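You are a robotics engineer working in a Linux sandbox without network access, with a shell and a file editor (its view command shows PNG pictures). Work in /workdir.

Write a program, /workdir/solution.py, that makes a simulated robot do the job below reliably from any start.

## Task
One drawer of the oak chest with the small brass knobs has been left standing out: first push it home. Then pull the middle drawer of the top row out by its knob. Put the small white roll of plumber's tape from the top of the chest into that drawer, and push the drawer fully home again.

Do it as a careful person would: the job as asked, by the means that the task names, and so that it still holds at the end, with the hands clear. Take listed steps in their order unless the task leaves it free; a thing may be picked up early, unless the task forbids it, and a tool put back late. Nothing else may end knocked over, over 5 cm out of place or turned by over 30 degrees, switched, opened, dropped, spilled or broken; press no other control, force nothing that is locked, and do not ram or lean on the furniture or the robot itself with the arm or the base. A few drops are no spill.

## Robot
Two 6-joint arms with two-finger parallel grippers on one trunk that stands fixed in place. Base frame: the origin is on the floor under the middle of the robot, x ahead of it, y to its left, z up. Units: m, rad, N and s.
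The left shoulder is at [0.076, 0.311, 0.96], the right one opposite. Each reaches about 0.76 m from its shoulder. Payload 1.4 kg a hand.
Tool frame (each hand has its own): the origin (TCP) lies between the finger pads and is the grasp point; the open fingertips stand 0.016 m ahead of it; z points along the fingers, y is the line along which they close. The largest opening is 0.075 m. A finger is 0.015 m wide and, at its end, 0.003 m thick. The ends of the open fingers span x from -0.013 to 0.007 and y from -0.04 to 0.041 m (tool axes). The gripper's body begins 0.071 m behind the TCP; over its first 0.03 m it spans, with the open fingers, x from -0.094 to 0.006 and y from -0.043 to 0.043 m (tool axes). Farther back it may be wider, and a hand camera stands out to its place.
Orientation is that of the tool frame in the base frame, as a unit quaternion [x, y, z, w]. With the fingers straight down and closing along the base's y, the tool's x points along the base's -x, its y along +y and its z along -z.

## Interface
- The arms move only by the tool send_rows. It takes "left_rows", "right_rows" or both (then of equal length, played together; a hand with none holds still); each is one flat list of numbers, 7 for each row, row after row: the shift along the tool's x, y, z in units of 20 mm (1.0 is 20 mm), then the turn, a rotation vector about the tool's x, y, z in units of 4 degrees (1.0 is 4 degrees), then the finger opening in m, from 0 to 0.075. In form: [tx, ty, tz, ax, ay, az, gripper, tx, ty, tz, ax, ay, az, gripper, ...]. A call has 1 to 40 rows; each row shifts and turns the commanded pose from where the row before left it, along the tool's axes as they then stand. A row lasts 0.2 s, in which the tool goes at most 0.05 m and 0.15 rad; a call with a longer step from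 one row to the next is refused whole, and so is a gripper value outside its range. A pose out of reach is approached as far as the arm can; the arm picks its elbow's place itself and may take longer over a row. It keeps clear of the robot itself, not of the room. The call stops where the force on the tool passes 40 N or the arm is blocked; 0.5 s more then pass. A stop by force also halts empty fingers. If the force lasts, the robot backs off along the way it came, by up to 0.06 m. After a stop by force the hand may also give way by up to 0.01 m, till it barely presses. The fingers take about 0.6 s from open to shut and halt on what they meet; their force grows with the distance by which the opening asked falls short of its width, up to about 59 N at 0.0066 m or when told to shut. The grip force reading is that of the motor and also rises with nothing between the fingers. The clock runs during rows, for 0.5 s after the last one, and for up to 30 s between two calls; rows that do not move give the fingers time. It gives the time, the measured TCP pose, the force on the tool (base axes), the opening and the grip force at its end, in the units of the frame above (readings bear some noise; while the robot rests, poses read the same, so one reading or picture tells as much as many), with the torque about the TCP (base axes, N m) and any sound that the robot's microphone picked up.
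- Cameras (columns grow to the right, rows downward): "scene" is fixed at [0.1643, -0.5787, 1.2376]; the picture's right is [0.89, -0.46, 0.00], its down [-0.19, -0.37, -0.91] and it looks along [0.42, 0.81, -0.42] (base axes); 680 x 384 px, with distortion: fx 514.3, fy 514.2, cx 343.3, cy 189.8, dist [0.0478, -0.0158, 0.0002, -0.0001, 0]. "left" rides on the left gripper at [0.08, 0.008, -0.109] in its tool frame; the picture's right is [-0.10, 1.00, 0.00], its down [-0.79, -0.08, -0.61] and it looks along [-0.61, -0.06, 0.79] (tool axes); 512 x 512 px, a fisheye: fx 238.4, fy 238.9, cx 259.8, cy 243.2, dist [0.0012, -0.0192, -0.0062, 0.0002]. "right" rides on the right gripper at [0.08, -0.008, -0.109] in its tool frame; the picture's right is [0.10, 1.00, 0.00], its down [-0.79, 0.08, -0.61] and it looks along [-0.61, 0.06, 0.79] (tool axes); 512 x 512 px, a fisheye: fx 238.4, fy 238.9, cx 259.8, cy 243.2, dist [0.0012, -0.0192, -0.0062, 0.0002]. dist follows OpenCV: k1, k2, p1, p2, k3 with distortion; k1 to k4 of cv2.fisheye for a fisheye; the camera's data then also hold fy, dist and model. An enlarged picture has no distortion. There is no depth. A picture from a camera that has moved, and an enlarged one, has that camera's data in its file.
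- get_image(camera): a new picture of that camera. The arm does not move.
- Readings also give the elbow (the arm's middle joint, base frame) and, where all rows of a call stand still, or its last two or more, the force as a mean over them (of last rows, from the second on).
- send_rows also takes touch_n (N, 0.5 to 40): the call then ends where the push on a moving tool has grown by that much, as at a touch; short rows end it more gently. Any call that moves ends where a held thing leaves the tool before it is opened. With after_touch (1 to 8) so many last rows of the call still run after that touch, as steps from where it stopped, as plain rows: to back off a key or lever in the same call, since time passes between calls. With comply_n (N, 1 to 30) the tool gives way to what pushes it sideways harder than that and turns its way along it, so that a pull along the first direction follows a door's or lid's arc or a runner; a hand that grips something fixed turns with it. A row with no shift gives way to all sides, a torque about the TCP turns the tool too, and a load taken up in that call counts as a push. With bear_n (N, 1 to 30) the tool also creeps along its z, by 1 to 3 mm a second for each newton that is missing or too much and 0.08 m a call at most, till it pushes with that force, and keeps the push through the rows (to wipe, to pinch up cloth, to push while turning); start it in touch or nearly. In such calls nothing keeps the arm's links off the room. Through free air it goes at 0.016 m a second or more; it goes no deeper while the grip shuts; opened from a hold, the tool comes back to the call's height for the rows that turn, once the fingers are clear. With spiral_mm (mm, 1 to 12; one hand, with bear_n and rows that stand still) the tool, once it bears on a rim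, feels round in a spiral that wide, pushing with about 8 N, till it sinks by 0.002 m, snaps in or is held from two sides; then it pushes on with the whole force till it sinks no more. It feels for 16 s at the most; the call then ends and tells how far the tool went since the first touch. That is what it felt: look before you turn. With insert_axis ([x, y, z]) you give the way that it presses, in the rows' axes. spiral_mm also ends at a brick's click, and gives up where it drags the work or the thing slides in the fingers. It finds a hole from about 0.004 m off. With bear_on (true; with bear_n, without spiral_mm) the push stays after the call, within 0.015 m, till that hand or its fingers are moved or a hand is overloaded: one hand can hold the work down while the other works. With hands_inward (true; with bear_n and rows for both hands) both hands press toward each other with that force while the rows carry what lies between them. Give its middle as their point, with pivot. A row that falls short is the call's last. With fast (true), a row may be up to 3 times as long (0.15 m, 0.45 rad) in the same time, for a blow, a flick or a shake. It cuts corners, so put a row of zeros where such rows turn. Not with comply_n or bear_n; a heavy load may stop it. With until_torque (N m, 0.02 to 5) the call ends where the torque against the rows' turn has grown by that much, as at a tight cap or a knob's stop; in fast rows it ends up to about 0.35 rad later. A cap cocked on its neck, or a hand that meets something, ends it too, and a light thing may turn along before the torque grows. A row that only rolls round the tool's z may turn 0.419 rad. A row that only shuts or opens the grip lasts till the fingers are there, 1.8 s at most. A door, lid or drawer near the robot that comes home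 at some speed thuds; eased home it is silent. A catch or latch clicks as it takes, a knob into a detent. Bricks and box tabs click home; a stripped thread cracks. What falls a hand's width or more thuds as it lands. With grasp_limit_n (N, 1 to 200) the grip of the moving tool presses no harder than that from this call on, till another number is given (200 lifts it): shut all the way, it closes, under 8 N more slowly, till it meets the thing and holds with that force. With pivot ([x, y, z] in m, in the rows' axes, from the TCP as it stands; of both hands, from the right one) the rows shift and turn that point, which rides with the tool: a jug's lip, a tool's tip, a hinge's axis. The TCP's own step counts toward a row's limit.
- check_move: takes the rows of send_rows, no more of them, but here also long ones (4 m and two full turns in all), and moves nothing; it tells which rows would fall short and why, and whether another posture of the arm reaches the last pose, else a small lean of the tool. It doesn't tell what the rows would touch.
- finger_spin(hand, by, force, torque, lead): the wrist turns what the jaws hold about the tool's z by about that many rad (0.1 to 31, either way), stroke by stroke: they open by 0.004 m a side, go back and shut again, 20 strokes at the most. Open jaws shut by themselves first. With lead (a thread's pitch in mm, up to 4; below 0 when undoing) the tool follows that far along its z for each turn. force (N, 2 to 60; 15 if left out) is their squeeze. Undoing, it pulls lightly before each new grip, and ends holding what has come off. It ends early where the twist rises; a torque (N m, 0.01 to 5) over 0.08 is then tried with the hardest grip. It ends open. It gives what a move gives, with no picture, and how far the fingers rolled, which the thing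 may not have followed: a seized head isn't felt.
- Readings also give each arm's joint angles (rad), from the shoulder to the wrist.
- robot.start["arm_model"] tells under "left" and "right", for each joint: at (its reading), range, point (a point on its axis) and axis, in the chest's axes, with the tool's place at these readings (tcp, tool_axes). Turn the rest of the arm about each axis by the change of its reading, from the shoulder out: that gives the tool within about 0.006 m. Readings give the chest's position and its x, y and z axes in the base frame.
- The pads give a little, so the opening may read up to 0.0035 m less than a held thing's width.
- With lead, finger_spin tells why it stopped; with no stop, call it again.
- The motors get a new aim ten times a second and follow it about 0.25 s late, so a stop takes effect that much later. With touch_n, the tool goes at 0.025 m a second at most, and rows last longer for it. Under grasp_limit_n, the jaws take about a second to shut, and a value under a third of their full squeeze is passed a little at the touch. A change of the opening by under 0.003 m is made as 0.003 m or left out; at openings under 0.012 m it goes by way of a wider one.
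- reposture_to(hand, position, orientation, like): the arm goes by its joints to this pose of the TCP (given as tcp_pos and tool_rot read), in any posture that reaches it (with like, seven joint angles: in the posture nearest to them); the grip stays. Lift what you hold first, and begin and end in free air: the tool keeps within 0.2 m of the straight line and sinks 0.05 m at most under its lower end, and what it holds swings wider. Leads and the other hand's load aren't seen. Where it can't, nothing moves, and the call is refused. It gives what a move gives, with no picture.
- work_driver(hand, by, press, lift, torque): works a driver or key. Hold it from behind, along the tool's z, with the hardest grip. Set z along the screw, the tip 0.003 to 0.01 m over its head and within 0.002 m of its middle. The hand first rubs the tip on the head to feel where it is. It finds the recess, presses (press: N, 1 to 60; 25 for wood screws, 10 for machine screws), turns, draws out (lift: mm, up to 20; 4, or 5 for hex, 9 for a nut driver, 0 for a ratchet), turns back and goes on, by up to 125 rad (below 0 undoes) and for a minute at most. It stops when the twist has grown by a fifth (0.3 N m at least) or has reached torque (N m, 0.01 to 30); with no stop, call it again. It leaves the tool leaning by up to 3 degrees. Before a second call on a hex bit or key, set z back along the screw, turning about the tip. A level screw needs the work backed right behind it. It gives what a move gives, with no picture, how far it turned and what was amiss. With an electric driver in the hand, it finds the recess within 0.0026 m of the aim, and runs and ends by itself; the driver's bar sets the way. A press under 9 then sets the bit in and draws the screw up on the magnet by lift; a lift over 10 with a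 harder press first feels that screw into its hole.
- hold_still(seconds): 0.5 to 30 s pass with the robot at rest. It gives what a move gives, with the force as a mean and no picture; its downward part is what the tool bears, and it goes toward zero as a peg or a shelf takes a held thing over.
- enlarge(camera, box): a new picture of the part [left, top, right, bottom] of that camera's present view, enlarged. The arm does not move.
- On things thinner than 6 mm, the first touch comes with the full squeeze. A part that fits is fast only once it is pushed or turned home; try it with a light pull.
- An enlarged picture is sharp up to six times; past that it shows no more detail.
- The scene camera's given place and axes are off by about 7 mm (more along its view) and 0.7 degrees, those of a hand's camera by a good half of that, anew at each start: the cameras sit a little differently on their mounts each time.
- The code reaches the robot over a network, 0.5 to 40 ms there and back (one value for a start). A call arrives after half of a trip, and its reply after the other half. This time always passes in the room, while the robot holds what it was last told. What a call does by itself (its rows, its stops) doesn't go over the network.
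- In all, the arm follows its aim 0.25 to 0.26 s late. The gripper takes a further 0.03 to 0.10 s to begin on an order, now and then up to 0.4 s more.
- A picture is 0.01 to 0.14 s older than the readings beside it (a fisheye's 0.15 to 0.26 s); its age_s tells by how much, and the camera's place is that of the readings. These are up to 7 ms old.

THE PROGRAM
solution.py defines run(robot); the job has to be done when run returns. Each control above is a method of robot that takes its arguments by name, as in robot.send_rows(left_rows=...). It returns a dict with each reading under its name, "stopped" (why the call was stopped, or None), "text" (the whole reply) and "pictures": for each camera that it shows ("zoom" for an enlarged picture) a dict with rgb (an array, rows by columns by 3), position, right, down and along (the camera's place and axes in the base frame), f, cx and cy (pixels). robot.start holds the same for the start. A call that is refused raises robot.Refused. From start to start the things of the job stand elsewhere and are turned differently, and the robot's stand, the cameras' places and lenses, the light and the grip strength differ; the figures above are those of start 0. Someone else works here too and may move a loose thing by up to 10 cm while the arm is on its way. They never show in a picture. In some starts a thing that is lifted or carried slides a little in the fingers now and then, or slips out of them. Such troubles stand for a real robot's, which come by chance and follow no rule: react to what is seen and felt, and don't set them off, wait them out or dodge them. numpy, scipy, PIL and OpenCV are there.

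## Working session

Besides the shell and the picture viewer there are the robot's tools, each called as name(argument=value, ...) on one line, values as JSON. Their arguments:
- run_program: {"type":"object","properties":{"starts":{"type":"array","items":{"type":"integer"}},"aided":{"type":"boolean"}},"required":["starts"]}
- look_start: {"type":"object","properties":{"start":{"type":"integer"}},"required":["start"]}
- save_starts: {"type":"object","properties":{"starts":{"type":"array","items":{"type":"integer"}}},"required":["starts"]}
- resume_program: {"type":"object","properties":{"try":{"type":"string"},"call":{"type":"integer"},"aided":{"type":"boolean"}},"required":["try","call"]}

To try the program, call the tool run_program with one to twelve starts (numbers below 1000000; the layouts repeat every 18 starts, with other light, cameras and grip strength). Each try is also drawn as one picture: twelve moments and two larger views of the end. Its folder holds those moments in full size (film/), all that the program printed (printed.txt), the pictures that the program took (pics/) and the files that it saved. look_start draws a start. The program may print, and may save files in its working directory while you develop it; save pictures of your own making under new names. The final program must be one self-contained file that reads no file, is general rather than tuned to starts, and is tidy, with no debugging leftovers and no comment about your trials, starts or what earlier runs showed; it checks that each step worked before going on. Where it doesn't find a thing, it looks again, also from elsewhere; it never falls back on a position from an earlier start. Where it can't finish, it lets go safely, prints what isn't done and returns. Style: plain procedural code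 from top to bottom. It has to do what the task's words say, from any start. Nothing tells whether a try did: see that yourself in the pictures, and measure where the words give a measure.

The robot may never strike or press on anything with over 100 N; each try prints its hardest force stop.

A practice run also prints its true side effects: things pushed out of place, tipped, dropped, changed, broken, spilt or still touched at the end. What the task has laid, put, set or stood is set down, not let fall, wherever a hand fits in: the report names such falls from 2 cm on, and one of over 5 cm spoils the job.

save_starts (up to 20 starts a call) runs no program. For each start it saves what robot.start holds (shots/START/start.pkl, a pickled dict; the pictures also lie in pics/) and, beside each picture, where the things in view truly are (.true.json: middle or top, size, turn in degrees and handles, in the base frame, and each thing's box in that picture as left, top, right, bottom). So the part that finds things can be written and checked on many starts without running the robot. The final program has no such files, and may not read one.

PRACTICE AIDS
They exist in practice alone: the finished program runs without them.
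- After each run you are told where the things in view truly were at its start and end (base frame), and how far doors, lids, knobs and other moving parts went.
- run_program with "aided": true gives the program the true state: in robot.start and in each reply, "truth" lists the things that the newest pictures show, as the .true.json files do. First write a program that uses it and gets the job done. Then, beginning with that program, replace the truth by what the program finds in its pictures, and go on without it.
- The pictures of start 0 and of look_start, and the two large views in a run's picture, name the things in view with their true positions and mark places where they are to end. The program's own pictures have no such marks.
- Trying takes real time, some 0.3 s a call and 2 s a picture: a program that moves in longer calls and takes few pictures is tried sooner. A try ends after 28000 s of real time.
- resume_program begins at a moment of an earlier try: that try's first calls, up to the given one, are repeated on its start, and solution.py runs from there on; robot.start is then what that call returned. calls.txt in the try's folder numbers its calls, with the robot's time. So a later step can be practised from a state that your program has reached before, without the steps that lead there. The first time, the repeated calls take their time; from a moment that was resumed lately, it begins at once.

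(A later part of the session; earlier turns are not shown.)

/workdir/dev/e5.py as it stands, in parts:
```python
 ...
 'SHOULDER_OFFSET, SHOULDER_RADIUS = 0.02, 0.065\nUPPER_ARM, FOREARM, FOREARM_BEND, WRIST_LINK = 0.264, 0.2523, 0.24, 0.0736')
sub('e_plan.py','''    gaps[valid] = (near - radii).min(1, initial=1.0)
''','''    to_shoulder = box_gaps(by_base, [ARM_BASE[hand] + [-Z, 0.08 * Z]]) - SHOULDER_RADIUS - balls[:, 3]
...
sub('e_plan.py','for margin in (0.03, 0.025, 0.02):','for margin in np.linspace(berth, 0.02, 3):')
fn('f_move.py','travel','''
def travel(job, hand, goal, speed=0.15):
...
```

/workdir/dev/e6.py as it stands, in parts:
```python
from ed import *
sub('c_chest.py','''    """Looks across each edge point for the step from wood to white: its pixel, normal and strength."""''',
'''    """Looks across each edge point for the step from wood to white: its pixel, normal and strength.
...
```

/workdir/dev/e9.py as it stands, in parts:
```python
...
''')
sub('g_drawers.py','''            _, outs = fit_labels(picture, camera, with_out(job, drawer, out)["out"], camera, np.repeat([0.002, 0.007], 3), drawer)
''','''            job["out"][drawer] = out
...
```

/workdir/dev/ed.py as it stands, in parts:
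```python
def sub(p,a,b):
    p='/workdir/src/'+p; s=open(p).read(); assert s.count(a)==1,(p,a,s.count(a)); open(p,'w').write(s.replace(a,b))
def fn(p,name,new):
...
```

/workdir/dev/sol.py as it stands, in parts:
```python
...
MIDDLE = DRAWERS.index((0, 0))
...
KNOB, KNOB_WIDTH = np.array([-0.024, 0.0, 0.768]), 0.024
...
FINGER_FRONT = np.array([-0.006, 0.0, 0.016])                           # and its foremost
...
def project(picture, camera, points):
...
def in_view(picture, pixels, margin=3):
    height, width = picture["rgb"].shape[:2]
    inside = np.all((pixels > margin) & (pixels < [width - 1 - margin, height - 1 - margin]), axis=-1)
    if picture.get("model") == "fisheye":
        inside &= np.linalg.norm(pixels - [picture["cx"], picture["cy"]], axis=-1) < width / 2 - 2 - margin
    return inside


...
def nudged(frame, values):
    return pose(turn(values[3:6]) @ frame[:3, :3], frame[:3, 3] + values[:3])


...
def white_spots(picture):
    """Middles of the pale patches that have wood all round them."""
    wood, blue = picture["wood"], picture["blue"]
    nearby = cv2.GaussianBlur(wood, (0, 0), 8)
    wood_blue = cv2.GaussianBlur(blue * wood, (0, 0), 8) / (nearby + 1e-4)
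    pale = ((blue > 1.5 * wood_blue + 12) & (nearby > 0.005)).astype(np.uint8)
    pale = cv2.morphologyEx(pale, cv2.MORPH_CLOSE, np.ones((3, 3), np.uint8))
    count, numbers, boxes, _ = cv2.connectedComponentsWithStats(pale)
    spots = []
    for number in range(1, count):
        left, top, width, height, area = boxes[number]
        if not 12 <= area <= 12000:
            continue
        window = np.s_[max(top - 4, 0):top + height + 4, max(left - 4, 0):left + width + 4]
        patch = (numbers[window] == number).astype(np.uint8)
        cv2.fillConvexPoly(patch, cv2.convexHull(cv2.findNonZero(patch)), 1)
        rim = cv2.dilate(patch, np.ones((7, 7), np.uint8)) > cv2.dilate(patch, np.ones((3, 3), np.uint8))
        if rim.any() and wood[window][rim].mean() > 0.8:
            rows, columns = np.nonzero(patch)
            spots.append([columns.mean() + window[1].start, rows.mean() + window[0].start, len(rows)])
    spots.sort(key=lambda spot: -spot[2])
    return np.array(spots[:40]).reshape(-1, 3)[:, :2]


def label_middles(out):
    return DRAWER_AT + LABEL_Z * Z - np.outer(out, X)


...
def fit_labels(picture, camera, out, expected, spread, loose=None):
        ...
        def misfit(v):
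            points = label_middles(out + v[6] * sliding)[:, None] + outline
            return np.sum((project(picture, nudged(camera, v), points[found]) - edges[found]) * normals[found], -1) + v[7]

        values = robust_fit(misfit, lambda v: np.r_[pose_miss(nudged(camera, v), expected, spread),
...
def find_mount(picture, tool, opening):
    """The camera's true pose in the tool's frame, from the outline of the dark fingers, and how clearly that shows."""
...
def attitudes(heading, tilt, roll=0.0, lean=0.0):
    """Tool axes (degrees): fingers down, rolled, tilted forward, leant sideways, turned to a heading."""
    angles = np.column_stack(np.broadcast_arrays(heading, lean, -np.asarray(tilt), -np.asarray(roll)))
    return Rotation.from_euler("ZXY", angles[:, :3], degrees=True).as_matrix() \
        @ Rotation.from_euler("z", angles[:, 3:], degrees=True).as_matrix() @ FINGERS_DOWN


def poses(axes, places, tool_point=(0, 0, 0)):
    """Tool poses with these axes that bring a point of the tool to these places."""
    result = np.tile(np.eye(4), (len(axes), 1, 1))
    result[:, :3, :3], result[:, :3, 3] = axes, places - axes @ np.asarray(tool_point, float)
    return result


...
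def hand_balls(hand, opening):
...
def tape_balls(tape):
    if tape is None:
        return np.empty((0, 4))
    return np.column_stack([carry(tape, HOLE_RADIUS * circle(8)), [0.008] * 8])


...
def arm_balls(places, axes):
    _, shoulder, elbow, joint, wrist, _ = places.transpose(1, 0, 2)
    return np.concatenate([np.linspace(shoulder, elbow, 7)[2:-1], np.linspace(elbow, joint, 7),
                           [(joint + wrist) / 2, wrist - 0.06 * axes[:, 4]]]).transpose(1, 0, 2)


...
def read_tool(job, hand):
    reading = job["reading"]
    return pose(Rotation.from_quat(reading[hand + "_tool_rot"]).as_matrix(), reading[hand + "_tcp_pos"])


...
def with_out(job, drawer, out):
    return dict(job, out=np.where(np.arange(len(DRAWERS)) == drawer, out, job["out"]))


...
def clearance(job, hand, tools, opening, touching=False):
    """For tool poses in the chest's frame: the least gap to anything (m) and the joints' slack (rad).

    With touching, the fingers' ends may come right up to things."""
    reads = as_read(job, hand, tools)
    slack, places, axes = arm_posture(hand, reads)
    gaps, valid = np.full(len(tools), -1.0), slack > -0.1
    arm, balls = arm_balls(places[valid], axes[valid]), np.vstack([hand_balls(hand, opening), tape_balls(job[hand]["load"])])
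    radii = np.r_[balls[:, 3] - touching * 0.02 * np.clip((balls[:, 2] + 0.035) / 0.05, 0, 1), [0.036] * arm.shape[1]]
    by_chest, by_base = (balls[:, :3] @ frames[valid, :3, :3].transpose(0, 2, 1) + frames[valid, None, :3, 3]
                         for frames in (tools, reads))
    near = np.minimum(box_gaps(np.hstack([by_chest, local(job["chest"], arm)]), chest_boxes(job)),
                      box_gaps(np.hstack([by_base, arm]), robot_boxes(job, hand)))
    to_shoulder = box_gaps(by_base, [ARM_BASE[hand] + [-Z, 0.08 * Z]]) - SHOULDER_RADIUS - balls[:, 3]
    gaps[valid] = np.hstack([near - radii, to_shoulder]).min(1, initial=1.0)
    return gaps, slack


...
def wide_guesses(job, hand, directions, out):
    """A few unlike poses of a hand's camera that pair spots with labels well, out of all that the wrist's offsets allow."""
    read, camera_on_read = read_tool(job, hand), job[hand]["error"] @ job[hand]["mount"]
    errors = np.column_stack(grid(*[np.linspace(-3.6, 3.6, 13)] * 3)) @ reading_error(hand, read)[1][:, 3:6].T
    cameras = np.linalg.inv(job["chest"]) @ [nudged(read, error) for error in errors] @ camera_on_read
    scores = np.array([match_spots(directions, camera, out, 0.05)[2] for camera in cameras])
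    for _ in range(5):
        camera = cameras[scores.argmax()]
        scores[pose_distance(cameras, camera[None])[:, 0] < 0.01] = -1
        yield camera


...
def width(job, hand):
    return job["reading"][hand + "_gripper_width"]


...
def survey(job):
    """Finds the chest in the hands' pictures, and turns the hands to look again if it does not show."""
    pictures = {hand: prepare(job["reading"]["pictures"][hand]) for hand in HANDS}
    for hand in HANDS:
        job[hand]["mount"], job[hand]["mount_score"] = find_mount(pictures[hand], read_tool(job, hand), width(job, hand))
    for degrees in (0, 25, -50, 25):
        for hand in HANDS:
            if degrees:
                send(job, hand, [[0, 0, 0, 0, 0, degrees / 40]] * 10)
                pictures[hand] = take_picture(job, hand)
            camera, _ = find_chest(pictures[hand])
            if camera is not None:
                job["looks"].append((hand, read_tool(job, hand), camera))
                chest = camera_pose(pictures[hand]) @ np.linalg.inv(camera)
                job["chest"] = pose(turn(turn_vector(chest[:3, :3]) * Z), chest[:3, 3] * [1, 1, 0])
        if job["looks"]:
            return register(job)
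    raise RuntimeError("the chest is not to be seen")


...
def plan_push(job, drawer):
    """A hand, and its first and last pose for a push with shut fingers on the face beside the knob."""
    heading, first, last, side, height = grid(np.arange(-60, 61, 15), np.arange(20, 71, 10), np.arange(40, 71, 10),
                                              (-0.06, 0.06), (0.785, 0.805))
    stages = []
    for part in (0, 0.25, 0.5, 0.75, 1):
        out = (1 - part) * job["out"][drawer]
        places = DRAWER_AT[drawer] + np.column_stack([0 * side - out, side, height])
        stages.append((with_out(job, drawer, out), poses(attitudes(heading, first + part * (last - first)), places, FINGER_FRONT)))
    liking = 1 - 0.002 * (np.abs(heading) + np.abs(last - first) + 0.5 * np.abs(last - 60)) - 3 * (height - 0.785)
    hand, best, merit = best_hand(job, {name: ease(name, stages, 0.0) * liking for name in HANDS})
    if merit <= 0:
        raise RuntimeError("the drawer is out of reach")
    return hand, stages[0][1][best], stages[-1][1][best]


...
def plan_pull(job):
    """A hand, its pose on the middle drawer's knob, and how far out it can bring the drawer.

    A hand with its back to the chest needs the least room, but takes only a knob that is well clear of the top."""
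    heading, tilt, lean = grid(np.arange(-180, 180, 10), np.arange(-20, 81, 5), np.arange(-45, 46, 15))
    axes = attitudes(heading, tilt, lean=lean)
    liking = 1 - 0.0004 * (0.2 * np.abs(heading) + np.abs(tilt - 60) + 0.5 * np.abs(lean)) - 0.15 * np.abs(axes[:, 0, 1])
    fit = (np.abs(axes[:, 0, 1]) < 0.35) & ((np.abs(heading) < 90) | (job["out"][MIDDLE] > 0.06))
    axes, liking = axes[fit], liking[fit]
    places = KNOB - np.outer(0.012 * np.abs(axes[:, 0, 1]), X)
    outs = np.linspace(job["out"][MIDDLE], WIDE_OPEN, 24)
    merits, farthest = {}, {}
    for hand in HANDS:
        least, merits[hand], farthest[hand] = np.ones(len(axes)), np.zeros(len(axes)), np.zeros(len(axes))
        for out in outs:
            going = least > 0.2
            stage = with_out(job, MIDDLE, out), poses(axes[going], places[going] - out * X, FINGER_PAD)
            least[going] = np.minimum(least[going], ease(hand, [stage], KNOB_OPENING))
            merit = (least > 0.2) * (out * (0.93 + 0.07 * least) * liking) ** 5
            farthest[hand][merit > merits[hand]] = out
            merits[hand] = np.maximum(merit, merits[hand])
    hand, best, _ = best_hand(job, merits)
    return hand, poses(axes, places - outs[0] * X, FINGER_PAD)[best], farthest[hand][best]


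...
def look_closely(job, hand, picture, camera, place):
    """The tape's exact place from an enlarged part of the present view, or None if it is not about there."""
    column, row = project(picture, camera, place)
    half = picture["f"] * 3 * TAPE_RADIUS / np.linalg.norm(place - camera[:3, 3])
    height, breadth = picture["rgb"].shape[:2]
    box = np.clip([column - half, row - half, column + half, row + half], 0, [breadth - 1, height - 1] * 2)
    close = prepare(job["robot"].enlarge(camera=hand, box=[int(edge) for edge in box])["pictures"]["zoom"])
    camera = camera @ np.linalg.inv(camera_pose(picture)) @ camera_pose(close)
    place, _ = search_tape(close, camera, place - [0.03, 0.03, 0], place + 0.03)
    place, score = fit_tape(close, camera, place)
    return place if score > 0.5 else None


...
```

```bash
cd /workdir && cp -r src src_v21 && cat dev/ed.py && cd dev && cat > /tmp/tidy.py <<'EOF'
import sys
sys.path.insert(0,'.')
def sub(f,a,b):
    p='/workdir/src/'+f
    s=open(p).read()
    assert s.count(a)==1,(f,a,s.count(a))
    open(p,'w').write(s.replace(a,b))
sub('b_geom.py','''    height, width = picture["rgb"].shape[:2]
    inside = np.all((pixels > margin) & (pixels < [width - 1 - margin, height - 1 - margin]), axis=-1)''','''    height, breadth = picture["rgb"].shape[:2]
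    inside = np.all((pixels > margin) & (pixels < [breadth - 1 - margin, height - 1 - margin]), axis=-1)''')
sub('b_geom.py','axis=-1) < width / 2 - 2 - margin','axis=-1) < breadth / 2 - 2 - margin')
sub('c_chest.py','left, top, width, height, area = boxes[number]','left, top, breadth, height, area = boxes[number]')
sub('c_chest.py','left + width + 4]','left + breadth + 4]')
sub('c_chest.py','''            points = label_middles(out + v[6] * sliding)[:, None] + outline
            return np.sum((project(picture, nudged(camera, v), points[found]) - edges[found]) * normals[found], -1) + v[7]
''','''            points = (label_middles(out + v[6] * sliding)[:, None] + outline)[found]
            return np.sum((project(picture, nudged(camera, v), points) - edges[found]) * normals[found], -1) + v[7]
''')
sub('e_plan.py','''    arm, balls = arm_balls(places[valid], axes[valid]), np.vstack([hand_balls(hand, opening), tape_balls(job[hand]["load"])])
''','''    arm = arm_balls(places[valid], axes[valid])
    balls = np.vstack([hand_balls(hand, opening), tape_balls(job[hand]["load"])])
''')
sub('f_move.py','''    """A few unlike poses of a hand's camera that pair spots with labels well, out of all that the wrist's offsets allow."""''','''    """Of all the poses that the wrist's offsets allow a hand's camera, a few that pair spots with labels well."""''')
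sub('g_drawers.py','''        job[hand]["mount"], job[hand]["mount_score"] = find_mount(pictures[hand], read_tool(job, hand), width(job, hand))
''','''        mount, score = find_mount(pictures[hand], read_tool(job, hand), width(job, hand))
        job[hand].update(mount=mount, mount_score=score)
''')
sub('g_drawers.py','''        stages.append((with_out(job, drawer, out), poses(attitudes(heading, first + part * (last - first)), places, FINGER_FRONT)))
''','''        axes = attitudes(heading, first + part * (last - first))
        stages.append((with_out(job, drawer, out), poses(axes, places, FINGER_FRONT)))
''')
sub('g_drawers.py','''    liking = 1 - 0.0004 * (0.2 * np.abs(heading) + np.abs(tilt - 60) + 0.5 * np.abs(lean)) - 0.15 * np.abs(axes[:, 0, 1])
    fit = (np.abs(axes[:, 0, 1]) < 0.35) & ((np.abs(heading) < 90) | (job["out"][MIDDLE] > 0.06))
    axes, liking = axes[fit], liking[fit]
    places = KNOB - np.outer(0.012 * np.abs(axes[:, 0, 1]), X)
''','''    askew = np.abs(axes[:, 0, 1])
    liking = 1 - 0.0004 * (0.2 * np.abs(heading) + np.abs(tilt - 60) + 0.5 * np.abs(lean)) - 0.15 * askew
    fit = (askew < 0.35) & ((np.abs(heading) < 90) | (job["out"][MIDDLE] > 0.06))
    axes, liking = axes[fit], liking[fit]
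    places = KNOB - np.outer(0.012 * askew[fit], X)
''')
EOF
python3 /tmp/tidy.py && cd /workdir && sh dev/build.sh && cp dev/sol.py solution.py && awk 'length>120{print FILENAME": "FNR": "length}' solution.py; python3 -c "import ast;ast.parse(open('/workdir/solution.py').read())"; python3 -m pyflakes solution.py 2>&1 | head; diff <(cat src_v21/*.py) solution.py
```

```text
def sub(p,a,b):
    p='/workdir/src/'+p; s=open(p).read(); assert s.count(a)==1,(p,a,s.count(a)); open(p,'w').write(s.replace(a,b))
def fn(p,name,new):
    p='/workdir/src/'+p; s=open(p).read(); a=s.index('def '+name+'('); b=s.find('\n\n\n',a); b=len(s)-1 if b<0 else b
    open(p,'w').write(s[:a]+new.strip('\n')+s[b:])
python3.13: No module named pyflakes
148,149c148,149
<     height, width = picture["rgb"].shape[:2]
<     inside = np.all((pixels > margin) & (pixels < [width - 1 - margin, height - 1 - margin]), axis=-1)
---
>     height, breadth = picture["rgb"].shape[:2]
>     inside = np.all((pixels > margin) & (pixels < [breadth - 1 - margin, height - 1 - margin]), axis=-1)
151c151
<         inside &= np.linalg.norm(pixels - [picture["cx"], picture["cy"]], axis=-1) < width / 2 - 2 - margin
---
>         inside &= np.linalg.norm(pixels - [picture["cx"], picture["cy"]], axis=-1) < breadth / 2 - 2 - margin
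195c195
<         left, top, width, height, area = boxes[number]
---
>         left, top, breadth, height, area = boxes[number]
198c198
<         window = np.s_[max(top - 4, 0):top + height + 4, max(left - 4, 0):left + width + 4]
---
>         window = np.s_[max(top - 4, 0):top + height + 4, max(left - 4, 0):left + breadth + 4]
282,283c282,283
<             points = label_middles(out + v[6] * sliding)[:, None] + outline
<             return np.sum((project(picture, nudged(camera, v), points[found]) - edges[found]) * normals[found], -1) + v[7]
---
>             points = (label_middles(out + v[6] * sliding)[:, None] + outline)[found]
>             return np.sum((project(picture, nudged(camera, v), points) - edges[found]) * normals[found], -1) + v[7]
579c579,580
<     arm, balls = arm_balls(places[valid], axes[valid]), np.vstack([hand_balls(hand, opening), tape_balls(job[hand]["load"])])
---
>     arm = arm_balls(places[valid], axes[valid])
>     balls = np.vstack([hand_balls(hand, opening), tape_balls(job[hand]["load"])])
696c697
<     """A few unlike poses of a hand's camera that pair spots with labels well, out of all that the wrist's offsets allow."""
---
>     """Of all the poses that the wrist's offsets allow a hand's camera, a few that pair spots with labels well."""
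887c888,889
<         job[hand]["mount"], job[hand]["mount_score"] = find_mount(pictures[hand], read_tool(job, hand), width(job, hand))
---
>         mount, score = find_mount(pictures[hand], read_tool(job, hand), width(job, hand))
>         job[hand].update(mount=mount, mount_score=score)
946c948,949
<         stages.append((with_out(job, drawer, out), poses(attitudes(heading, first + part * (last - first)), places, FINGER_FRONT)))
---
>         axes = attitudes(heading, first + part * (last - first))
>         stages.append((with_out(job, drawer, out), poses(axes, places, FINGER_FRONT)))
994,995c997,999
<     liking = 1 - 0.0004 * (0.2 * np.abs(heading) + np.abs(tilt - 60) + 0.5 * np.abs(lean)) - 0.15 * np.abs(axes[:, 0, 1])
<     fit = (np.abs(axes[:, 0, 1]) < 0.35) & ((np.abs(heading) < 90) | (job["out"][MIDDLE] > 0.06))
---
>     askew = np.abs(axes[:, 0, 1])
>     liking = 1 - 0.0004 * (0.2 * np.abs(heading) + np.abs(tilt - 60) + 0.5 * np.abs(lean)) - 0.15 * askew
>     fit = (askew < 0.35) & ((np.abs(heading) < 90) | (job["out"][MIDDLE] > 0.06))
997c1001
<     places = KNOB - np.outer(0.012 * np.abs(axes[:, 0, 1]), X)
---
>     places = KNOB - np.outer(0.012 * askew[fit], X)
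```

run_program(starts=[108,109,110,111,112,113,114,115,116,117,118,119], aided=false)

```text
start 108: the program ran to its end; ended at 199 s after 120 calls; force stops 0; side effects: none; picture: runs/024_start108/film.png
truly, at the start (base frame, m): elbows drawer middle [0.639, 0.167, 0.765], slid to 0.12 (shut 0.0, open 0.2); couplings drawer middle [0.759, -0.05, 0.765], slid to 0.0 (shut 0.0, open 0.2); thread tape middle [0.692, -0.04, 0.866], turned -38.0 degrees; pipe caps drawer middle [0.759, -0.267, 0.765], slid to 0.0 (shut 0.0, open 0.2); brackets drawer middle [0.759, -0.267, 0.655], slid to 0.0 (shut 0.0, open 0.2)
truly, at the end (base frame, m): elbows drawer middle [0.759, 0.167, 0.765], slid to -0.0 (shut 0.0, open 0.2); couplings drawer middle [0.759, -0.05, 0.765], slid to -0.0 (shut 0.0, open 0.2); thread tape middle [0.794, -0.069, 0.742], turned 21.0 degrees
truly, parts that move: elbows drawer slides from 0 (shut) to 200 (open) mm: 120 at the start, -0 to 120 on the way, -0 at the end; couplings drawer slides from 0 (shut) to 200 (open) mm: 0 at the start, 0 to 192.2 on the way, -0 at the end; pipe caps drawer slides from 0 (shut) to 200 (open) mm: 0 at the start, 0 to 0 on the way, 0 at the end; brackets drawer slides from 0 (shut) to 200 (open) mm: 0 at the start, 0 to 0 on the way, 0 at the end; hinges drawer slides from 0 (shut) to 200 (open) mm: 0 at the start, 0 to 0 on the way, 0 at the end; knobs drawer slides from 0 (shut) to 200 (open) mm: 0 at the start, 0 to 0 on the way, 0 at the end; bobbers drawer slides from 0 (shut) to 200 (open) mm: 0 at the start, 0 to 0 on the way, 0 at the end; sinkers drawer slides from 0 (shut) to 200 (open) mm: 0 at the start, 0 to 0 on the way, 0 at the end

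start 109: the program ran to its end; ended at 202 s after 116 calls; force stops 1, the hardest at 40 N; side effects: none; picture: runs/024_start109/film.png
truly, at the start (base frame, m): elbows drawer middle [0.439, 0.117, 0.765], slid to 0.12 (shut 0.0, open 0.2); couplings drawer middle [0.559, -0.1, 0.765], slid to 0.0 (shut 0.0, open 0.2); thread tape middle [0.558, 0.065, 0.866], turned 154.0 degrees; copper elbow middle [0.389, 0.181, 0.744], turned -83.0 degrees; copper elbow middle [0.395, 0.124, 0.744], turned -98.0 degrees; copper elbow middle [0.393, 0.072, 0.744], turned -84.0 degrees; copper elbow middle [0.467, 0.122, 0.744], turned -95.0 degrees; copper elbow middle [0.467, 0.181, 0.744], turned -105.0 degrees
truly, at the end (base frame, m): elbows drawer middle [0.559, 0.117, 0.765], slid to -0.0 (shut 0.0, open 0.2); couplings drawer middle [0.559, -0.1, 0.765], slid to -0.0 (shut 0.0, open 0.2); thread tape middle [0.552, -0.077, 0.742], turned 172.0 degrees; pipe caps drawer middle [0.559, -0.317, 0.765], slid to 0.0 (shut 0.0, open 0.2)
truly, parts that move: elbows drawer slides from 0 (shut) to 200 (open) mm: 120 at the start, -0 to 120 on the way, -0 at the end; couplings drawer slides from 0 (shut) to 200 (open) mm: 0 at the start, 0 to 144.4 on the way, -0 at the end; pipe caps drawer slides from 0 (shut) to 200 (open) mm: 0 at the start, 0 to 0 on the way, 0 at the end; knobs drawer slides from 0 (shut) to 200 (open) mm: 0 at the start, 0 to 0 on the way, 0 at the end; hinges drawer slides from 0 (shut) to 200 (open) mm: 0 at the start, 0 to 0 on the way, 0 at the end; bobbers drawer slides from 0 (shut) to 200 (open) mm: 0 at the start, 0 to 0 on the way, 0 at the end; sinkers drawer slides from 0 (shut) to 200 (open) mm: 0 at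 the start, 0 to 0 on the way, 0 at the end; corks drawer slides from 0 (shut) to 200 (open) mm: 0 at the start, 0 to 0 on the way, 0 at the end

start 110: the program ran to its end; ended at 214 s after 133 calls; force stops 0; side effects: none; picture: runs/024_start110/film.png
truly, at the start (base frame, m): elbows drawer middle [0.589, 0.167, 0.765], slid to 0.12 (shut 0.0, open 0.2); couplings drawer middle [0.709, -0.05, 0.765], slid to 0.0 (shut 0.0, open 0.2); thread tape middle [0.722, -0.031, 0.866], turned 135.0 degrees; copper elbow middle [0.617, 0.172, 0.744], turned -95.0 degrees; copper elbow middle [0.617, 0.231, 0.744], turned -105.0 degrees
truly, at the end (base frame, m): elbows drawer middle [0.709, 0.167, 0.765], slid to -0.0 (shut 0.0, open 0.2); couplings drawer middle [0.709, -0.05, 0.765], slid to -0.0 (shut 0.0, open 0.2); thread tape middle [0.725, -0.074, 0.742], turned -153.0 degrees
truly, parts that move: elbows drawer slides from 0 (shut) to 200 (open) mm: 120 at the start, -0 to 120 on the way, -0 at the end; couplings drawer slides from 0 (shut) to 200 (open) mm: 0 at the start, 0 to 192 on the way, -0 at the end; pipe caps drawer slides from 0 (shut) to 200 (open) mm: 0 at the start, 0 to 0 on the way, 0 at the end; knobs drawer slides from 0 (shut) to 200 (open) mm: 0 at the start, 0 to 0 on the way, 0 at the end; hinges drawer slides from 0 (shut) to 200 (open) mm: 0 at the start, 0 to 0 on the way, 0 at the end; bobbers drawer slides from 0 (shut) to 200 (open) mm: 0 at the start, 0 to 0 on the way, 0 at the end; sinkers drawer slides from 0 (shut) to 200 (open) mm: 0 at the start, 0 to 0 on the way, 0 at the end; corks drawer slides from 0 (shut) to 200 (open) mm: 0 at the start, 0 to 0 on the way, 0 at the end

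start 111: the program ran to its end; ended at 166 s after 98 calls; force stops 0; side effects: none; picture: runs/024_start111/film.png
truly, at the start (base frame, m): elbows drawer middle [0.676, 0.268, 0.765], slid to 0.12 (shut 0.0, open 0.2); couplings drawer middle [0.607, 0.029, 0.765], slid to 0.0 (shut 0.0, open 0.2); thread tape middle [0.608, -0.075, 0.866], turned 139.0 degrees; pipe caps drawer middle [0.454, -0.124, 0.765], slid to 0.0 (shut 0.0, open 0.2); brackets drawer middle [0.454, -0.124, 0.655], slid to 0.0 (shut 0.0, open 0.2); wax tin middle [0.697, -0.442, 0.915], turned 45.0 degrees; line drawer middle [0.454, -0.124, 0.545], slid to 0.0 (shut 0.0, open 0.2)
truly, at the end (base frame, m): elbows drawer middle [0.761, 0.183, 0.765], slid to -0.0 (shut 0.0, open 0.2); couplings drawer middle [0.607, 0.029, 0.765], slid to -0.0 (shut 0.0, open 0.2); thread tape middle [0.611, 0.011, 0.742], turned 170.0 degrees; pipe caps drawer middle [0.454, -0.124, 0.765], slid to 0.0 (shut 0.0, open 0.2)
truly, parts that move: elbows drawer slides from 0 (shut) to 200 (open) mm: 120 at the start, -0 to 120 on the way, -0 at the end; couplings drawer slides from 0 (shut) to 200 (open) mm: 0 at the start, 0 to 192.4 on the way, -0 at the end; pipe caps drawer slides from 0 (shut) to 200 (open) mm: 0 at the start, 0 to 0 on the way, 0 at the end; brackets drawer slides from 0 (shut) to 200 (open) mm: 0 at the start, 0 to 0 on the way, 0 at the end; line drawer slides from 0 (shut) to 200 (open) mm: 0 at the start, 0 to 0 on the way, 0 at the end; knobs drawer slides from 0 (shut) to 200 (open) mm: 0 at the start, 0 to 0 on the way, 0 at the end; hinges drawer slides from 0 (shut) to 200 (open) mm: 0 at the start, 0 to 0 on the way, 0 at the end; bobbers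 drawer slides from 0 (shut) to 200 (open) mm: 0 at the start, 0 to 0 on the way, 0 at the end

start 112: the program ran to its end; ended at 183 s after 110 calls; force stops 0; side effects: none; picture: runs/024_start112/film.png
truly, at the start (base frame, m): elbows drawer middle [0.589, 0.167, 0.765], slid to 0.12 (shut 0.0, open 0.2); couplings drawer middle [0.709, -0.05, 0.765], slid to 0.0 (shut 0.0, open 0.2); thread tape middle [0.721, -0.12, 0.866], turned -177.0 degrees; copper elbow middle [0.539, 0.231, 0.744], turned -83.0 degrees
truly, at the end (base frame, m): elbows drawer middle [0.709, 0.167, 0.765], slid to -0.0 (shut 0.0, open 0.2); couplings drawer middle [0.709, -0.05, 0.765], slid to -0.0 (shut 0.0, open 0.2); thread tape middle [0.729, -0.053, 0.742], turned -101.0 degrees
truly, parts that move: elbows drawer slides from 0 (shut) to 200 (open) mm: 120 at the start, -0 to 120 on the way, -0 at the end; couplings drawer slides from 0 (shut) to 200 (open) mm: 0 at the start, 0 to 192.4 on the way, -0 at the end; pipe caps drawer slides from 0 (shut) to 200 (open) mm: 0 at the start, 0 to 0 on the way, 0 at the end; knobs drawer slides from 0 (shut) to 200 (open) mm: 0 at the start, 0 to 0 on the way, 0 at the end; hinges drawer slides from 0 (shut) to 200 (open) mm: 0 at the start, 0 to 0 on the way, 0 at the end; bobbers drawer slides from 0 (shut) to 200 (open) mm: 0 at the start, 0 to 0 on the way, 0 at the end; sinkers drawer slides from 0 (shut) to 200 (open) mm: 0 at the start, 0 to 0 on the way, 0 at the end; corks drawer slides from 0 (shut) to 200 (open) mm: 0 at the start, 0 to 0 on the way, 0 at the end

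start 113: the program ran to its end; ended at 166 s after 97 calls; force stops 0; side effects: none; picture: runs/024_start113/film.png
truly, at the start (base frame, m): elbows drawer middle [0.539, 0.167, 0.765], slid to 0.12 (shut 0.0, open 0.2); couplings drawer middle [0.659, -0.05, 0.765], slid to 0.0 (shut 0.0, open 0.2); thread tape middle [0.621, 0.107, 0.866], turned -81.0 degrees; pipe caps drawer middle [0.659, -0.267, 0.765], slid to 0.0 (shut 0.0, open 0.2); copper elbow middle [0.493, 0.122, 0.744], turned -84.0 degrees; copper elbow middle [0.495, 0.174, 0.744], turned -98.0 degrees; brackets drawer middle [0.659, -0.267, 0.655], slid to 0.0 (shut 0.0, open 0.2); copper elbow middle [0.489, 0.231, 0.744], turned -83.0 degrees; copper elbow middle [0.567, 0.172, 0.744], turned -95.0 degrees; copper elbow middle [0.567, 0.231, 0.744], turned -105.0 degrees; line drawer middle [0.659, -0.267, 0.545], slid to 0.0 (shut 0.0, open 0.2); knobs drawer middle [0.659, -0.05, 0.655], slid to 0.0 (shut 0.0, open 0.2)
truly, at the end (base frame, m): elbows drawer middle [0.659, 0.167, 0.765], slid to -0.0 (shut 0.0, open 0.2); couplings drawer middle [0.659, -0.05, 0.765], slid to -0.0 (shut 0.0, open 0.2); thread tape middle [0.695, -0.036, 0.742], turned -151.0 degrees
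truly, parts that move: elbows drawer slides from 0 (shut) to 200 (open) mm: 120 at the start, -0 to 120 on the way, -0 at the end; couplings drawer slides from 0 (shut) to 200 (open) mm: 0 at the start, 0 to 180.8 on the way, -0 at the end; pipe caps drawer slides from 0 (shut) to 200 (open) mm: 0 at the start, 0 to 0 on the way, 0 at the end; brackets drawer slides from 0 (shut) to 200 (open) mm: 0 at the start, 0 to 0 on the way, 0 at the end; line drawer slides from 0 (shut) to 200 (open) mm: 0 at the start, 0 to 0 on the way, 0 at the end; knobs drawer slides from 0 (shut) to 200 (open) mm: 0 at the start, 0 to 0 on the way, 0 at the end; hinges drawer slides from 0 (shut) to 200 (open) mm: 0 at the start, 0 to 0 on the way, 0 at the end; bobbers drawer slides from 0 (shut) to 200 (open) mm: 0 at the start, 0 to 0 on the way, 0 at the end

start 114: the program ran to its end; ended at 178 s after 111 calls; force stops 0; side effects: none; picture: runs/024_start114/film.png
truly, at the start (base frame, m): elbows drawer middle [0.539, 0.167, 0.765], slid to 0.12 (shut 0.0, open 0.2); couplings drawer middle [0.659, -0.05, 0.765], slid to 0.0 (shut 0.0, open 0.2); thread tape middle [0.766, -0.087, 0.866], turned -177.0 degrees; copper elbow middle [0.489, 0.231, 0.744], turned -83.0 degrees
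truly, at the end (base frame, m): elbows drawer middle [0.659, 0.167, 0.765], slid to -0.0 (shut 0.0, open 0.2); couplings drawer middle [0.659, -0.05, 0.765], slid to -0.0 (shut 0.0, open 0.2); thread tape middle [0.673, -0.07, 0.742], turned -85.0 degrees
truly, parts that move: elbows drawer slides from 0 (shut) to 200 (open) mm: 120 at the start, -0 to 120 on the way, -0 at the end; couplings drawer slides from 0 (shut) to 200 (open) mm: 0 at the start, 0 to 182.4 on the way, -0 at the end; pipe caps drawer slides from 0 (shut) to 200 (open) mm: 0 at the start, 0 to 0 on the way, 0 at the end; knobs drawer slides from 0 (shut) to 200 (open) mm: 0 at the start, 0 to 0 on the way, 0 at the end; hinges drawer slides from 0 (shut) to 200 (open) mm: 0 at the start, 0 to 0 on the way, 0 at the end; bobbers drawer slides from 0 (shut) to 200 (open) mm: 0 at the start, 0 to 0 on the way, 0 at the end; sinkers drawer slides from 0 (shut) to 200 (open) mm: 0 at the start, 0 to 0 on the way, 0 at the end; corks drawer slides from 0 (shut) to 200 (open) mm: 0 at the start, 0 to 0 on the way, 0 at the end

start 115: the program ran to its end; ended at 196 s after 119 calls; force stops 0; side effects: none; picture: runs/024_start115/film.png
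truly, at the start (base frame, m): elbows drawer middle [0.334, 0.57, 0.765], slid to 0.12 (shut 0.0, open 0.2); couplings drawer middle [0.572, 0.501, 0.765], slid to 0.0 (shut 0.0, open 0.2); thread tape middle [0.68, 0.504, 0.866], turned -163.0 degrees; copper elbow middle [0.297, 0.544, 0.744], turned -53.0 degrees; copper elbow middle [0.35, 0.593, 0.744], turned -50.0 degrees; copper elbow middle [0.308, 0.635, 0.744], turned -60.0 degrees
truly, at the end (base frame, m): elbows drawer middle [0.418, 0.655, 0.765], slid to -0.0 (shut 0.0, open 0.2); couplings drawer middle [0.572, 0.501, 0.765], slid to -0.0 (shut 0.0, open 0.2); thread tape middle [0.575, 0.526, 0.742], turned 127.0 degrees; copper coupling middle [0.475, 0.516, 0.751], turned -57.0 degrees; copper coupling middle [0.494, 0.494, 0.751], turned -42.0 degrees; copper coupling middle [0.516, 0.469, 0.751], turned -53.0 degrees; copper coupling middle [0.542, 0.45, 0.751], turned -38.0 degrees; copper coupling middle [0.568, 0.431, 0.751], turned -50.0 degrees
truly, parts that move: elbows drawer slides from 0 (shut) to 200 (open) mm: 120 at the start, -0 to 120 on the way, -0 at the end; couplings drawer slides from 0 (shut) to 200 (open) mm: 0 at the start, 0 to 189.6 on the way, -0 at the end; pipe caps drawer slides from 0 (shut) to 200 (open) mm: 0 at the start, 0 to 0 on the way, 0 at the end; knobs drawer slides from 0 (shut) to 200 (open) mm: 0 at the start, 0 to 0 on the way, 0 at the end; hinges drawer slides from 0 (shut) to 200 (open) mm: 0 at the start, 0 to 0 on the way, 0 at the end; bobbers drawer slides from 0 (shut) to 200 (open) mm: 0 at the start, 0 to 0 on the way, 0 at the end; corks drawer slides from 0 (shut) to 200 (open) mm: 0 at the start, 0 to 0 on the way, 0 at the end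; sinkers drawer slides from 0 (shut) to 200 (open) mm: 0 at the start, 0 to 0 on the way, 0 at the end

start 116: the program ran to its end; ended at 221 s after 131 calls; force stops 0; side effects: none; picture: runs/024_start116/film.png
truly, at the start (base frame, m): elbows drawer middle [0.589, 0.167, 0.765], slid to 0.12 (shut 0.0, open 0.2); couplings drawer middle [0.709, -0.05, 0.765], slid to 0.0 (shut 0.0, open 0.2); thread tape middle [0.708, -0.08, 0.866], turned -34.0 degrees
truly, at the end (base frame, m): elbows drawer middle [0.709, 0.167, 0.765], slid to -0.0 (shut 0.0, open 0.2); couplings drawer middle [0.709, -0.05, 0.765], slid to -0.0 (shut 0.0, open 0.2); thread tape middle [0.726, -0.05, 0.742], turned 34.0 degrees
truly, parts that move: elbows drawer slides from 0 (shut) to 200 (open) mm: 120 at the start, -0 to 120 on the way, -0 at the end; couplings drawer slides from 0 (shut) to 200 (open) mm: 0 at the start, 0 to 191.5 on the way, -0 at the end; pipe caps drawer slides from 0 (shut) to 200 (open) mm: 0 at the start, 0 to 0 on the way, 0 at the end; knobs drawer slides from 0 (shut) to 200 (open) mm: 0 at the start, 0 to 0 on the way, 0 at the end; hinges drawer slides from 0 (shut) to 200 (open) mm: 0 at the start, 0 to 0 on the way, 0 at the end; bobbers drawer slides from 0 (shut) to 200 (open) mm: 0 at the start, 0 to 0 on the way, 0 at the end; sinkers drawer slides from 0 (shut) to 200 (open) mm: 0 at the start, 0 to 0 on the way, 0 at the end; corks drawer slides from 0 (shut) to 200 (open) mm: 0 at the start, 0 to 0 on the way, 0 at the end

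start 117: the program ran to its end; ended at 170 s after 99 calls; force stops 0; side effects: none; picture: runs/024_start117/film.png
truly, at the start (base frame, m): elbows drawer middle [0.539, 0.167, 0.765], slid to 0.12 (shut 0.0, open 0.2); couplings drawer middle [0.659, -0.05, 0.765], slid to 0.0 (shut 0.0, open 0.2); thread tape middle [0.594, 0.101, 0.866], turned 33.0 degrees; copper elbow middle [0.489, 0.231, 0.744], turned -83.0 degrees
truly, at the end (base frame, m): elbows drawer middle [0.659, 0.167, 0.765], slid to -0.0 (shut 0.0, open 0.2); couplings drawer middle [0.659, -0.05, 0.765], slid to -0.0 (shut 0.0, open 0.2); thread tape middle [0.685, -0.031, 0.742], turned -36.0 degrees
truly, parts that move: elbows drawer slides from 0 (shut) to 200 (open) mm: 120 at the start, -0 to 120 on the way, -0 at the end; couplings drawer slides from 0 (shut) to 200 (open) mm: 0 at the start, 0 to 182.3 on the way, -0 at the end; pipe caps drawer slides from 0 (shut) to 200 (open) mm: 0 at the start, 0 to 0 on the way, 0 at the end; hinges drawer slides from 0 (shut) to 200 (open) mm: 0 at the start, 0 to 0 on the way, 0 at the end; knobs drawer slides from 0 (shut) to 200 (open) mm: 0 at the start, 0 to 0 on the way, 0 at the end; bobbers drawer slides from 0 (shut) to 200 (open) mm: 0 at the start, 0 to 0 on the way, 0 at the end; sinkers drawer slides from 0 (shut) to 200 (open) mm: 0 at the start, 0 to 0 on the way, 0 at the end; corks drawer slides from 0 (shut) to 200 (open) mm: 0 at the start, 0 to 0 on the way, 0 at the end

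start 118: the program ran to its end; ended at 222 s after 137 calls; force stops 0; side effects: none; picture: runs/024_start118/film.png
truly, at the start (base frame, m): elbows drawer middle [0.489, 0.167, 0.765], slid to 0.12 (shut 0.0, open 0.2); couplings drawer middle [0.609, -0.05, 0.765], slid to 0.0 (shut 0.0, open 0.2); thread tape middle [0.671, -0.128, 0.866], turned -174.0 degrees; copper elbow middle [0.517, 0.231, 0.744], turned -105.0 degrees
truly, at the end (base frame, m): elbows drawer middle [0.609, 0.167, 0.765], slid to -0.0 (shut 0.0, open 0.2); couplings drawer middle [0.609, -0.05, 0.765], slid to -0.0 (shut 0.0, open 0.2); thread tape middle [0.645, -0.069, 0.742], turned -91.0 degrees
truly, parts that move: elbows drawer slides from 0 (shut) to 200 (open) mm: 120 at the start, -0 to 120 on the way, -0 at the end; couplings drawer slides from 0 (shut) to 200 (open) mm: 0 at the start, 0 to 183.6 on the way, -0 at the end; pipe caps drawer slides from 0 (shut) to 200 (open) mm: 0 at the start, 0 to 0 on the way, 0 at the end; knobs drawer slides from 0 (shut) to 200 (open) mm: 0 at the start, 0 to 0 on the way, 0 at the end; hinges drawer slides from 0 (shut) to 200 (open) mm: 0 at the start, 0 to 0 on the way, 0 at the end; bobbers drawer slides from 0 (shut) to 200 (open) mm: 0 at the start, 0 to 0 on the way, 0 at the end; sinkers drawer slides from 0 (shut) to 200 (open) mm: 0 at the start, 0 to 0 on the way, 0 at the end; corks drawer slides from 0 (shut) to 200 (open) mm: 0 at the start, 0 to 0 on the way, 0 at the end

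start 119: the program ran to its end; ended at 202 s after 120 calls; force stops 0; side effects: none; picture: runs/024_start119/film.png
truly, at the start (base frame, m): elbows drawer middle [0.639, 0.167, 0.765], slid to 0.12 (shut 0.0, open 0.2); couplings drawer middle [0.759, -0.05, 0.765], slid to 0.0 (shut 0.0, open 0.2); thread tape middle [0.745, 0.029, 0.866], turned 154.0 degrees; pipe caps drawer middle [0.759, -0.267, 0.765], slid to 0.0 (shut 0.0, open 0.2); brackets drawer middle [0.759, -0.267, 0.655], slid to 0.0 (shut 0.0, open 0.2)
truly, at the end (base frame, m): elbows drawer middle [0.759, 0.167, 0.765], slid to -0.0 (shut 0.0, open 0.2); couplings drawer middle [0.759, -0.05, 0.765], slid to -0.0 (shut 0.0, open 0.2); thread tape middle [0.791, -0.072, 0.742], turned -140.0 degrees
truly, parts that move: elbows drawer slides from 0 (shut) to 200 (open) mm: 120 at the start, -0 to 120 on the way, -0 at the end; couplings drawer slides from 0 (shut) to 200 (open) mm: 0 at the start, 0 to 192.5 on the way, -0 at the end; pipe caps drawer slides from 0 (shut) to 200 (open) mm: 0 at the start, 0 to 0 on the way, 0 at the end; brackets drawer slides from 0 (shut) to 200 (open) mm: 0 at the start, 0 to 0 on the way, 0 at the end; hinges drawer slides from 0 (shut) to 200 (open) mm: 0 at the start, 0 to 0 on the way, 0 at the end; knobs drawer slides from 0 (shut) to 200 (open) mm: 0 at the start, 0 to 0 on the way, 0 at the end; bobbers drawer slides from 0 (shut) to 200 (open) mm: 0 at the start, 0 to 0 on the way, 0 at the end; sinkers drawer slides from 0 (shut) to 200 (open) mm: 0 at the start, 0 to 0 on the way, 0 at the end
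```

```bash
cd /workdir; ls runs/024_start109; cat runs/024_start109/printed.txt; cut -c1-260 runs/024_start109/calls.txt | head -130; for d in runs/024_*; do echo $d $(wc -c < $d/printed.txt); done
```

```text
calls.txt
film
film.png
pics
printed.txt
solution.py
1 3.6 s send_rows
2 5.5 s send_rows
3 5.5 s get_image
4 5.9 s get_image
5 9.6 s send_rows
6 10.8 s send_rows
7 10.8 s get_image
8 12.9 s send_rows
9 14.8 s send_rows
10 17.3 s send_rows
11 19.9 s send_rows
12 21.8 s send_rows
13 24.5 s send_rows
14 27.2 s send_rows
15 29.9 s send_rows
16 32.5 s send_rows
17 34.2 s send_rows
18 34.2 s get_image
19 36.8 s send_rows
20 37.9 s send_rows
21 37.9 s get_image
22 39.9 s send_rows
23 41.4 s send_rows
24 41.4 s get_image
25 43.4 s send_rows
26 46.3 s send_rows
27 47.6 s send_rows
28 48.7 s send_rows
29 50.5 s send_rows
30 52.6 s send_rows
31 52.6 s get_image
32 59.8 s send_rows
33 60.9 s send_rows
34 60.9 s get_image
35 62.8 s send_rows
36 64.5 s send_rows
37 65.7 s send_rows
38 65.7 s get_image
39 67.6 s send_rows
40 69.7 s send_rows
41 71.8 s send_rows
42 73.2 s send_rows
43 74.9 s send_rows
44 76.6 s send_rows
45 78.8 s send_rows
46 78.8 s get_image
47 86.2 s send_rows
48 87.4 s send_rows
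49 87.4 s get_image
50 87.8 s get_image
51 91.0 s send_rows
52 92.2 s send_rows
53 92.2 s get_image
54 92.5 s enlarge
55 97.4 s send_rows
56 102.2 s send_rows
57 102.2 s get_image
58 105.6 s send_rows
59 106.7 s send_rows
60 106.8 s get_image
61 107.0 s enlarge
62 109.3 s send_rows
63 109.4 s get_image
64 109.6 s enlarge
65 111.1 s send_rows
66 112.2 s send_rows
67 113.4 s send_rows
68 114.5 s send_rows
69 116.0 s send_rows
70 117.2 s send_rows
71 118.3 s send_rows
72 119.5 s send_rows
73 122.2 s send_rows
74 123.9 s send_rows
75 128.4 s send_rows
76 129.5 s send_rows
77 131.3 s send_rows
78 132.4 s send_rows
79 134.1 s send_rows
80 135.2 s send_rows
81 137.0 s send_rows
82 138.7 s send_rows
83 140.2 s send_rows
84 141.8 s send_rows
85 143.3 s send_rows
86 145.0 s send_rows
87 146.6 s send_rows
88 148.5 s send_rows
89 150.0 s send_rows
90 151.6 s send_rows
91 153.1 s send_rows
92 153.1 s get_image
93 153.4 s enlarge
94 158.3 s send_rows
95 159.6 s send_rows
96 163.2 s send_rows
97 164.3 s send_rows
98 164.3 s get_image
99 167.1 s send_rows
100 168.7 s send_rows
101 169.8 s send_rows
102 169.8 s get_image
103 171.9 s send_rows
104 174.1 s send_rows
105 176.8 s send_rows
106 179.6 s send_rows
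107 181.9 s send_rows
108 184.8 s send_rows
109 187.3 s send_rows
110 189.9 s send_rows
111 192.4 s send_rows
112 195.3 s send_rows
113 197.1 s send_rows
114 198.2 s send_rows
115 198.2 s get_image
116 202.5 s send_rows
runs/024_start108 0
runs/024_start109 0
runs/024_start110 0
runs/024_start111 0
runs/024_start112 0
runs/024_start113 0
runs/024_start114 0
runs/024_start115 0
runs/024_start116 0
runs/024_start117 0
runs/024_start118 0
runs/024_start119 0
```

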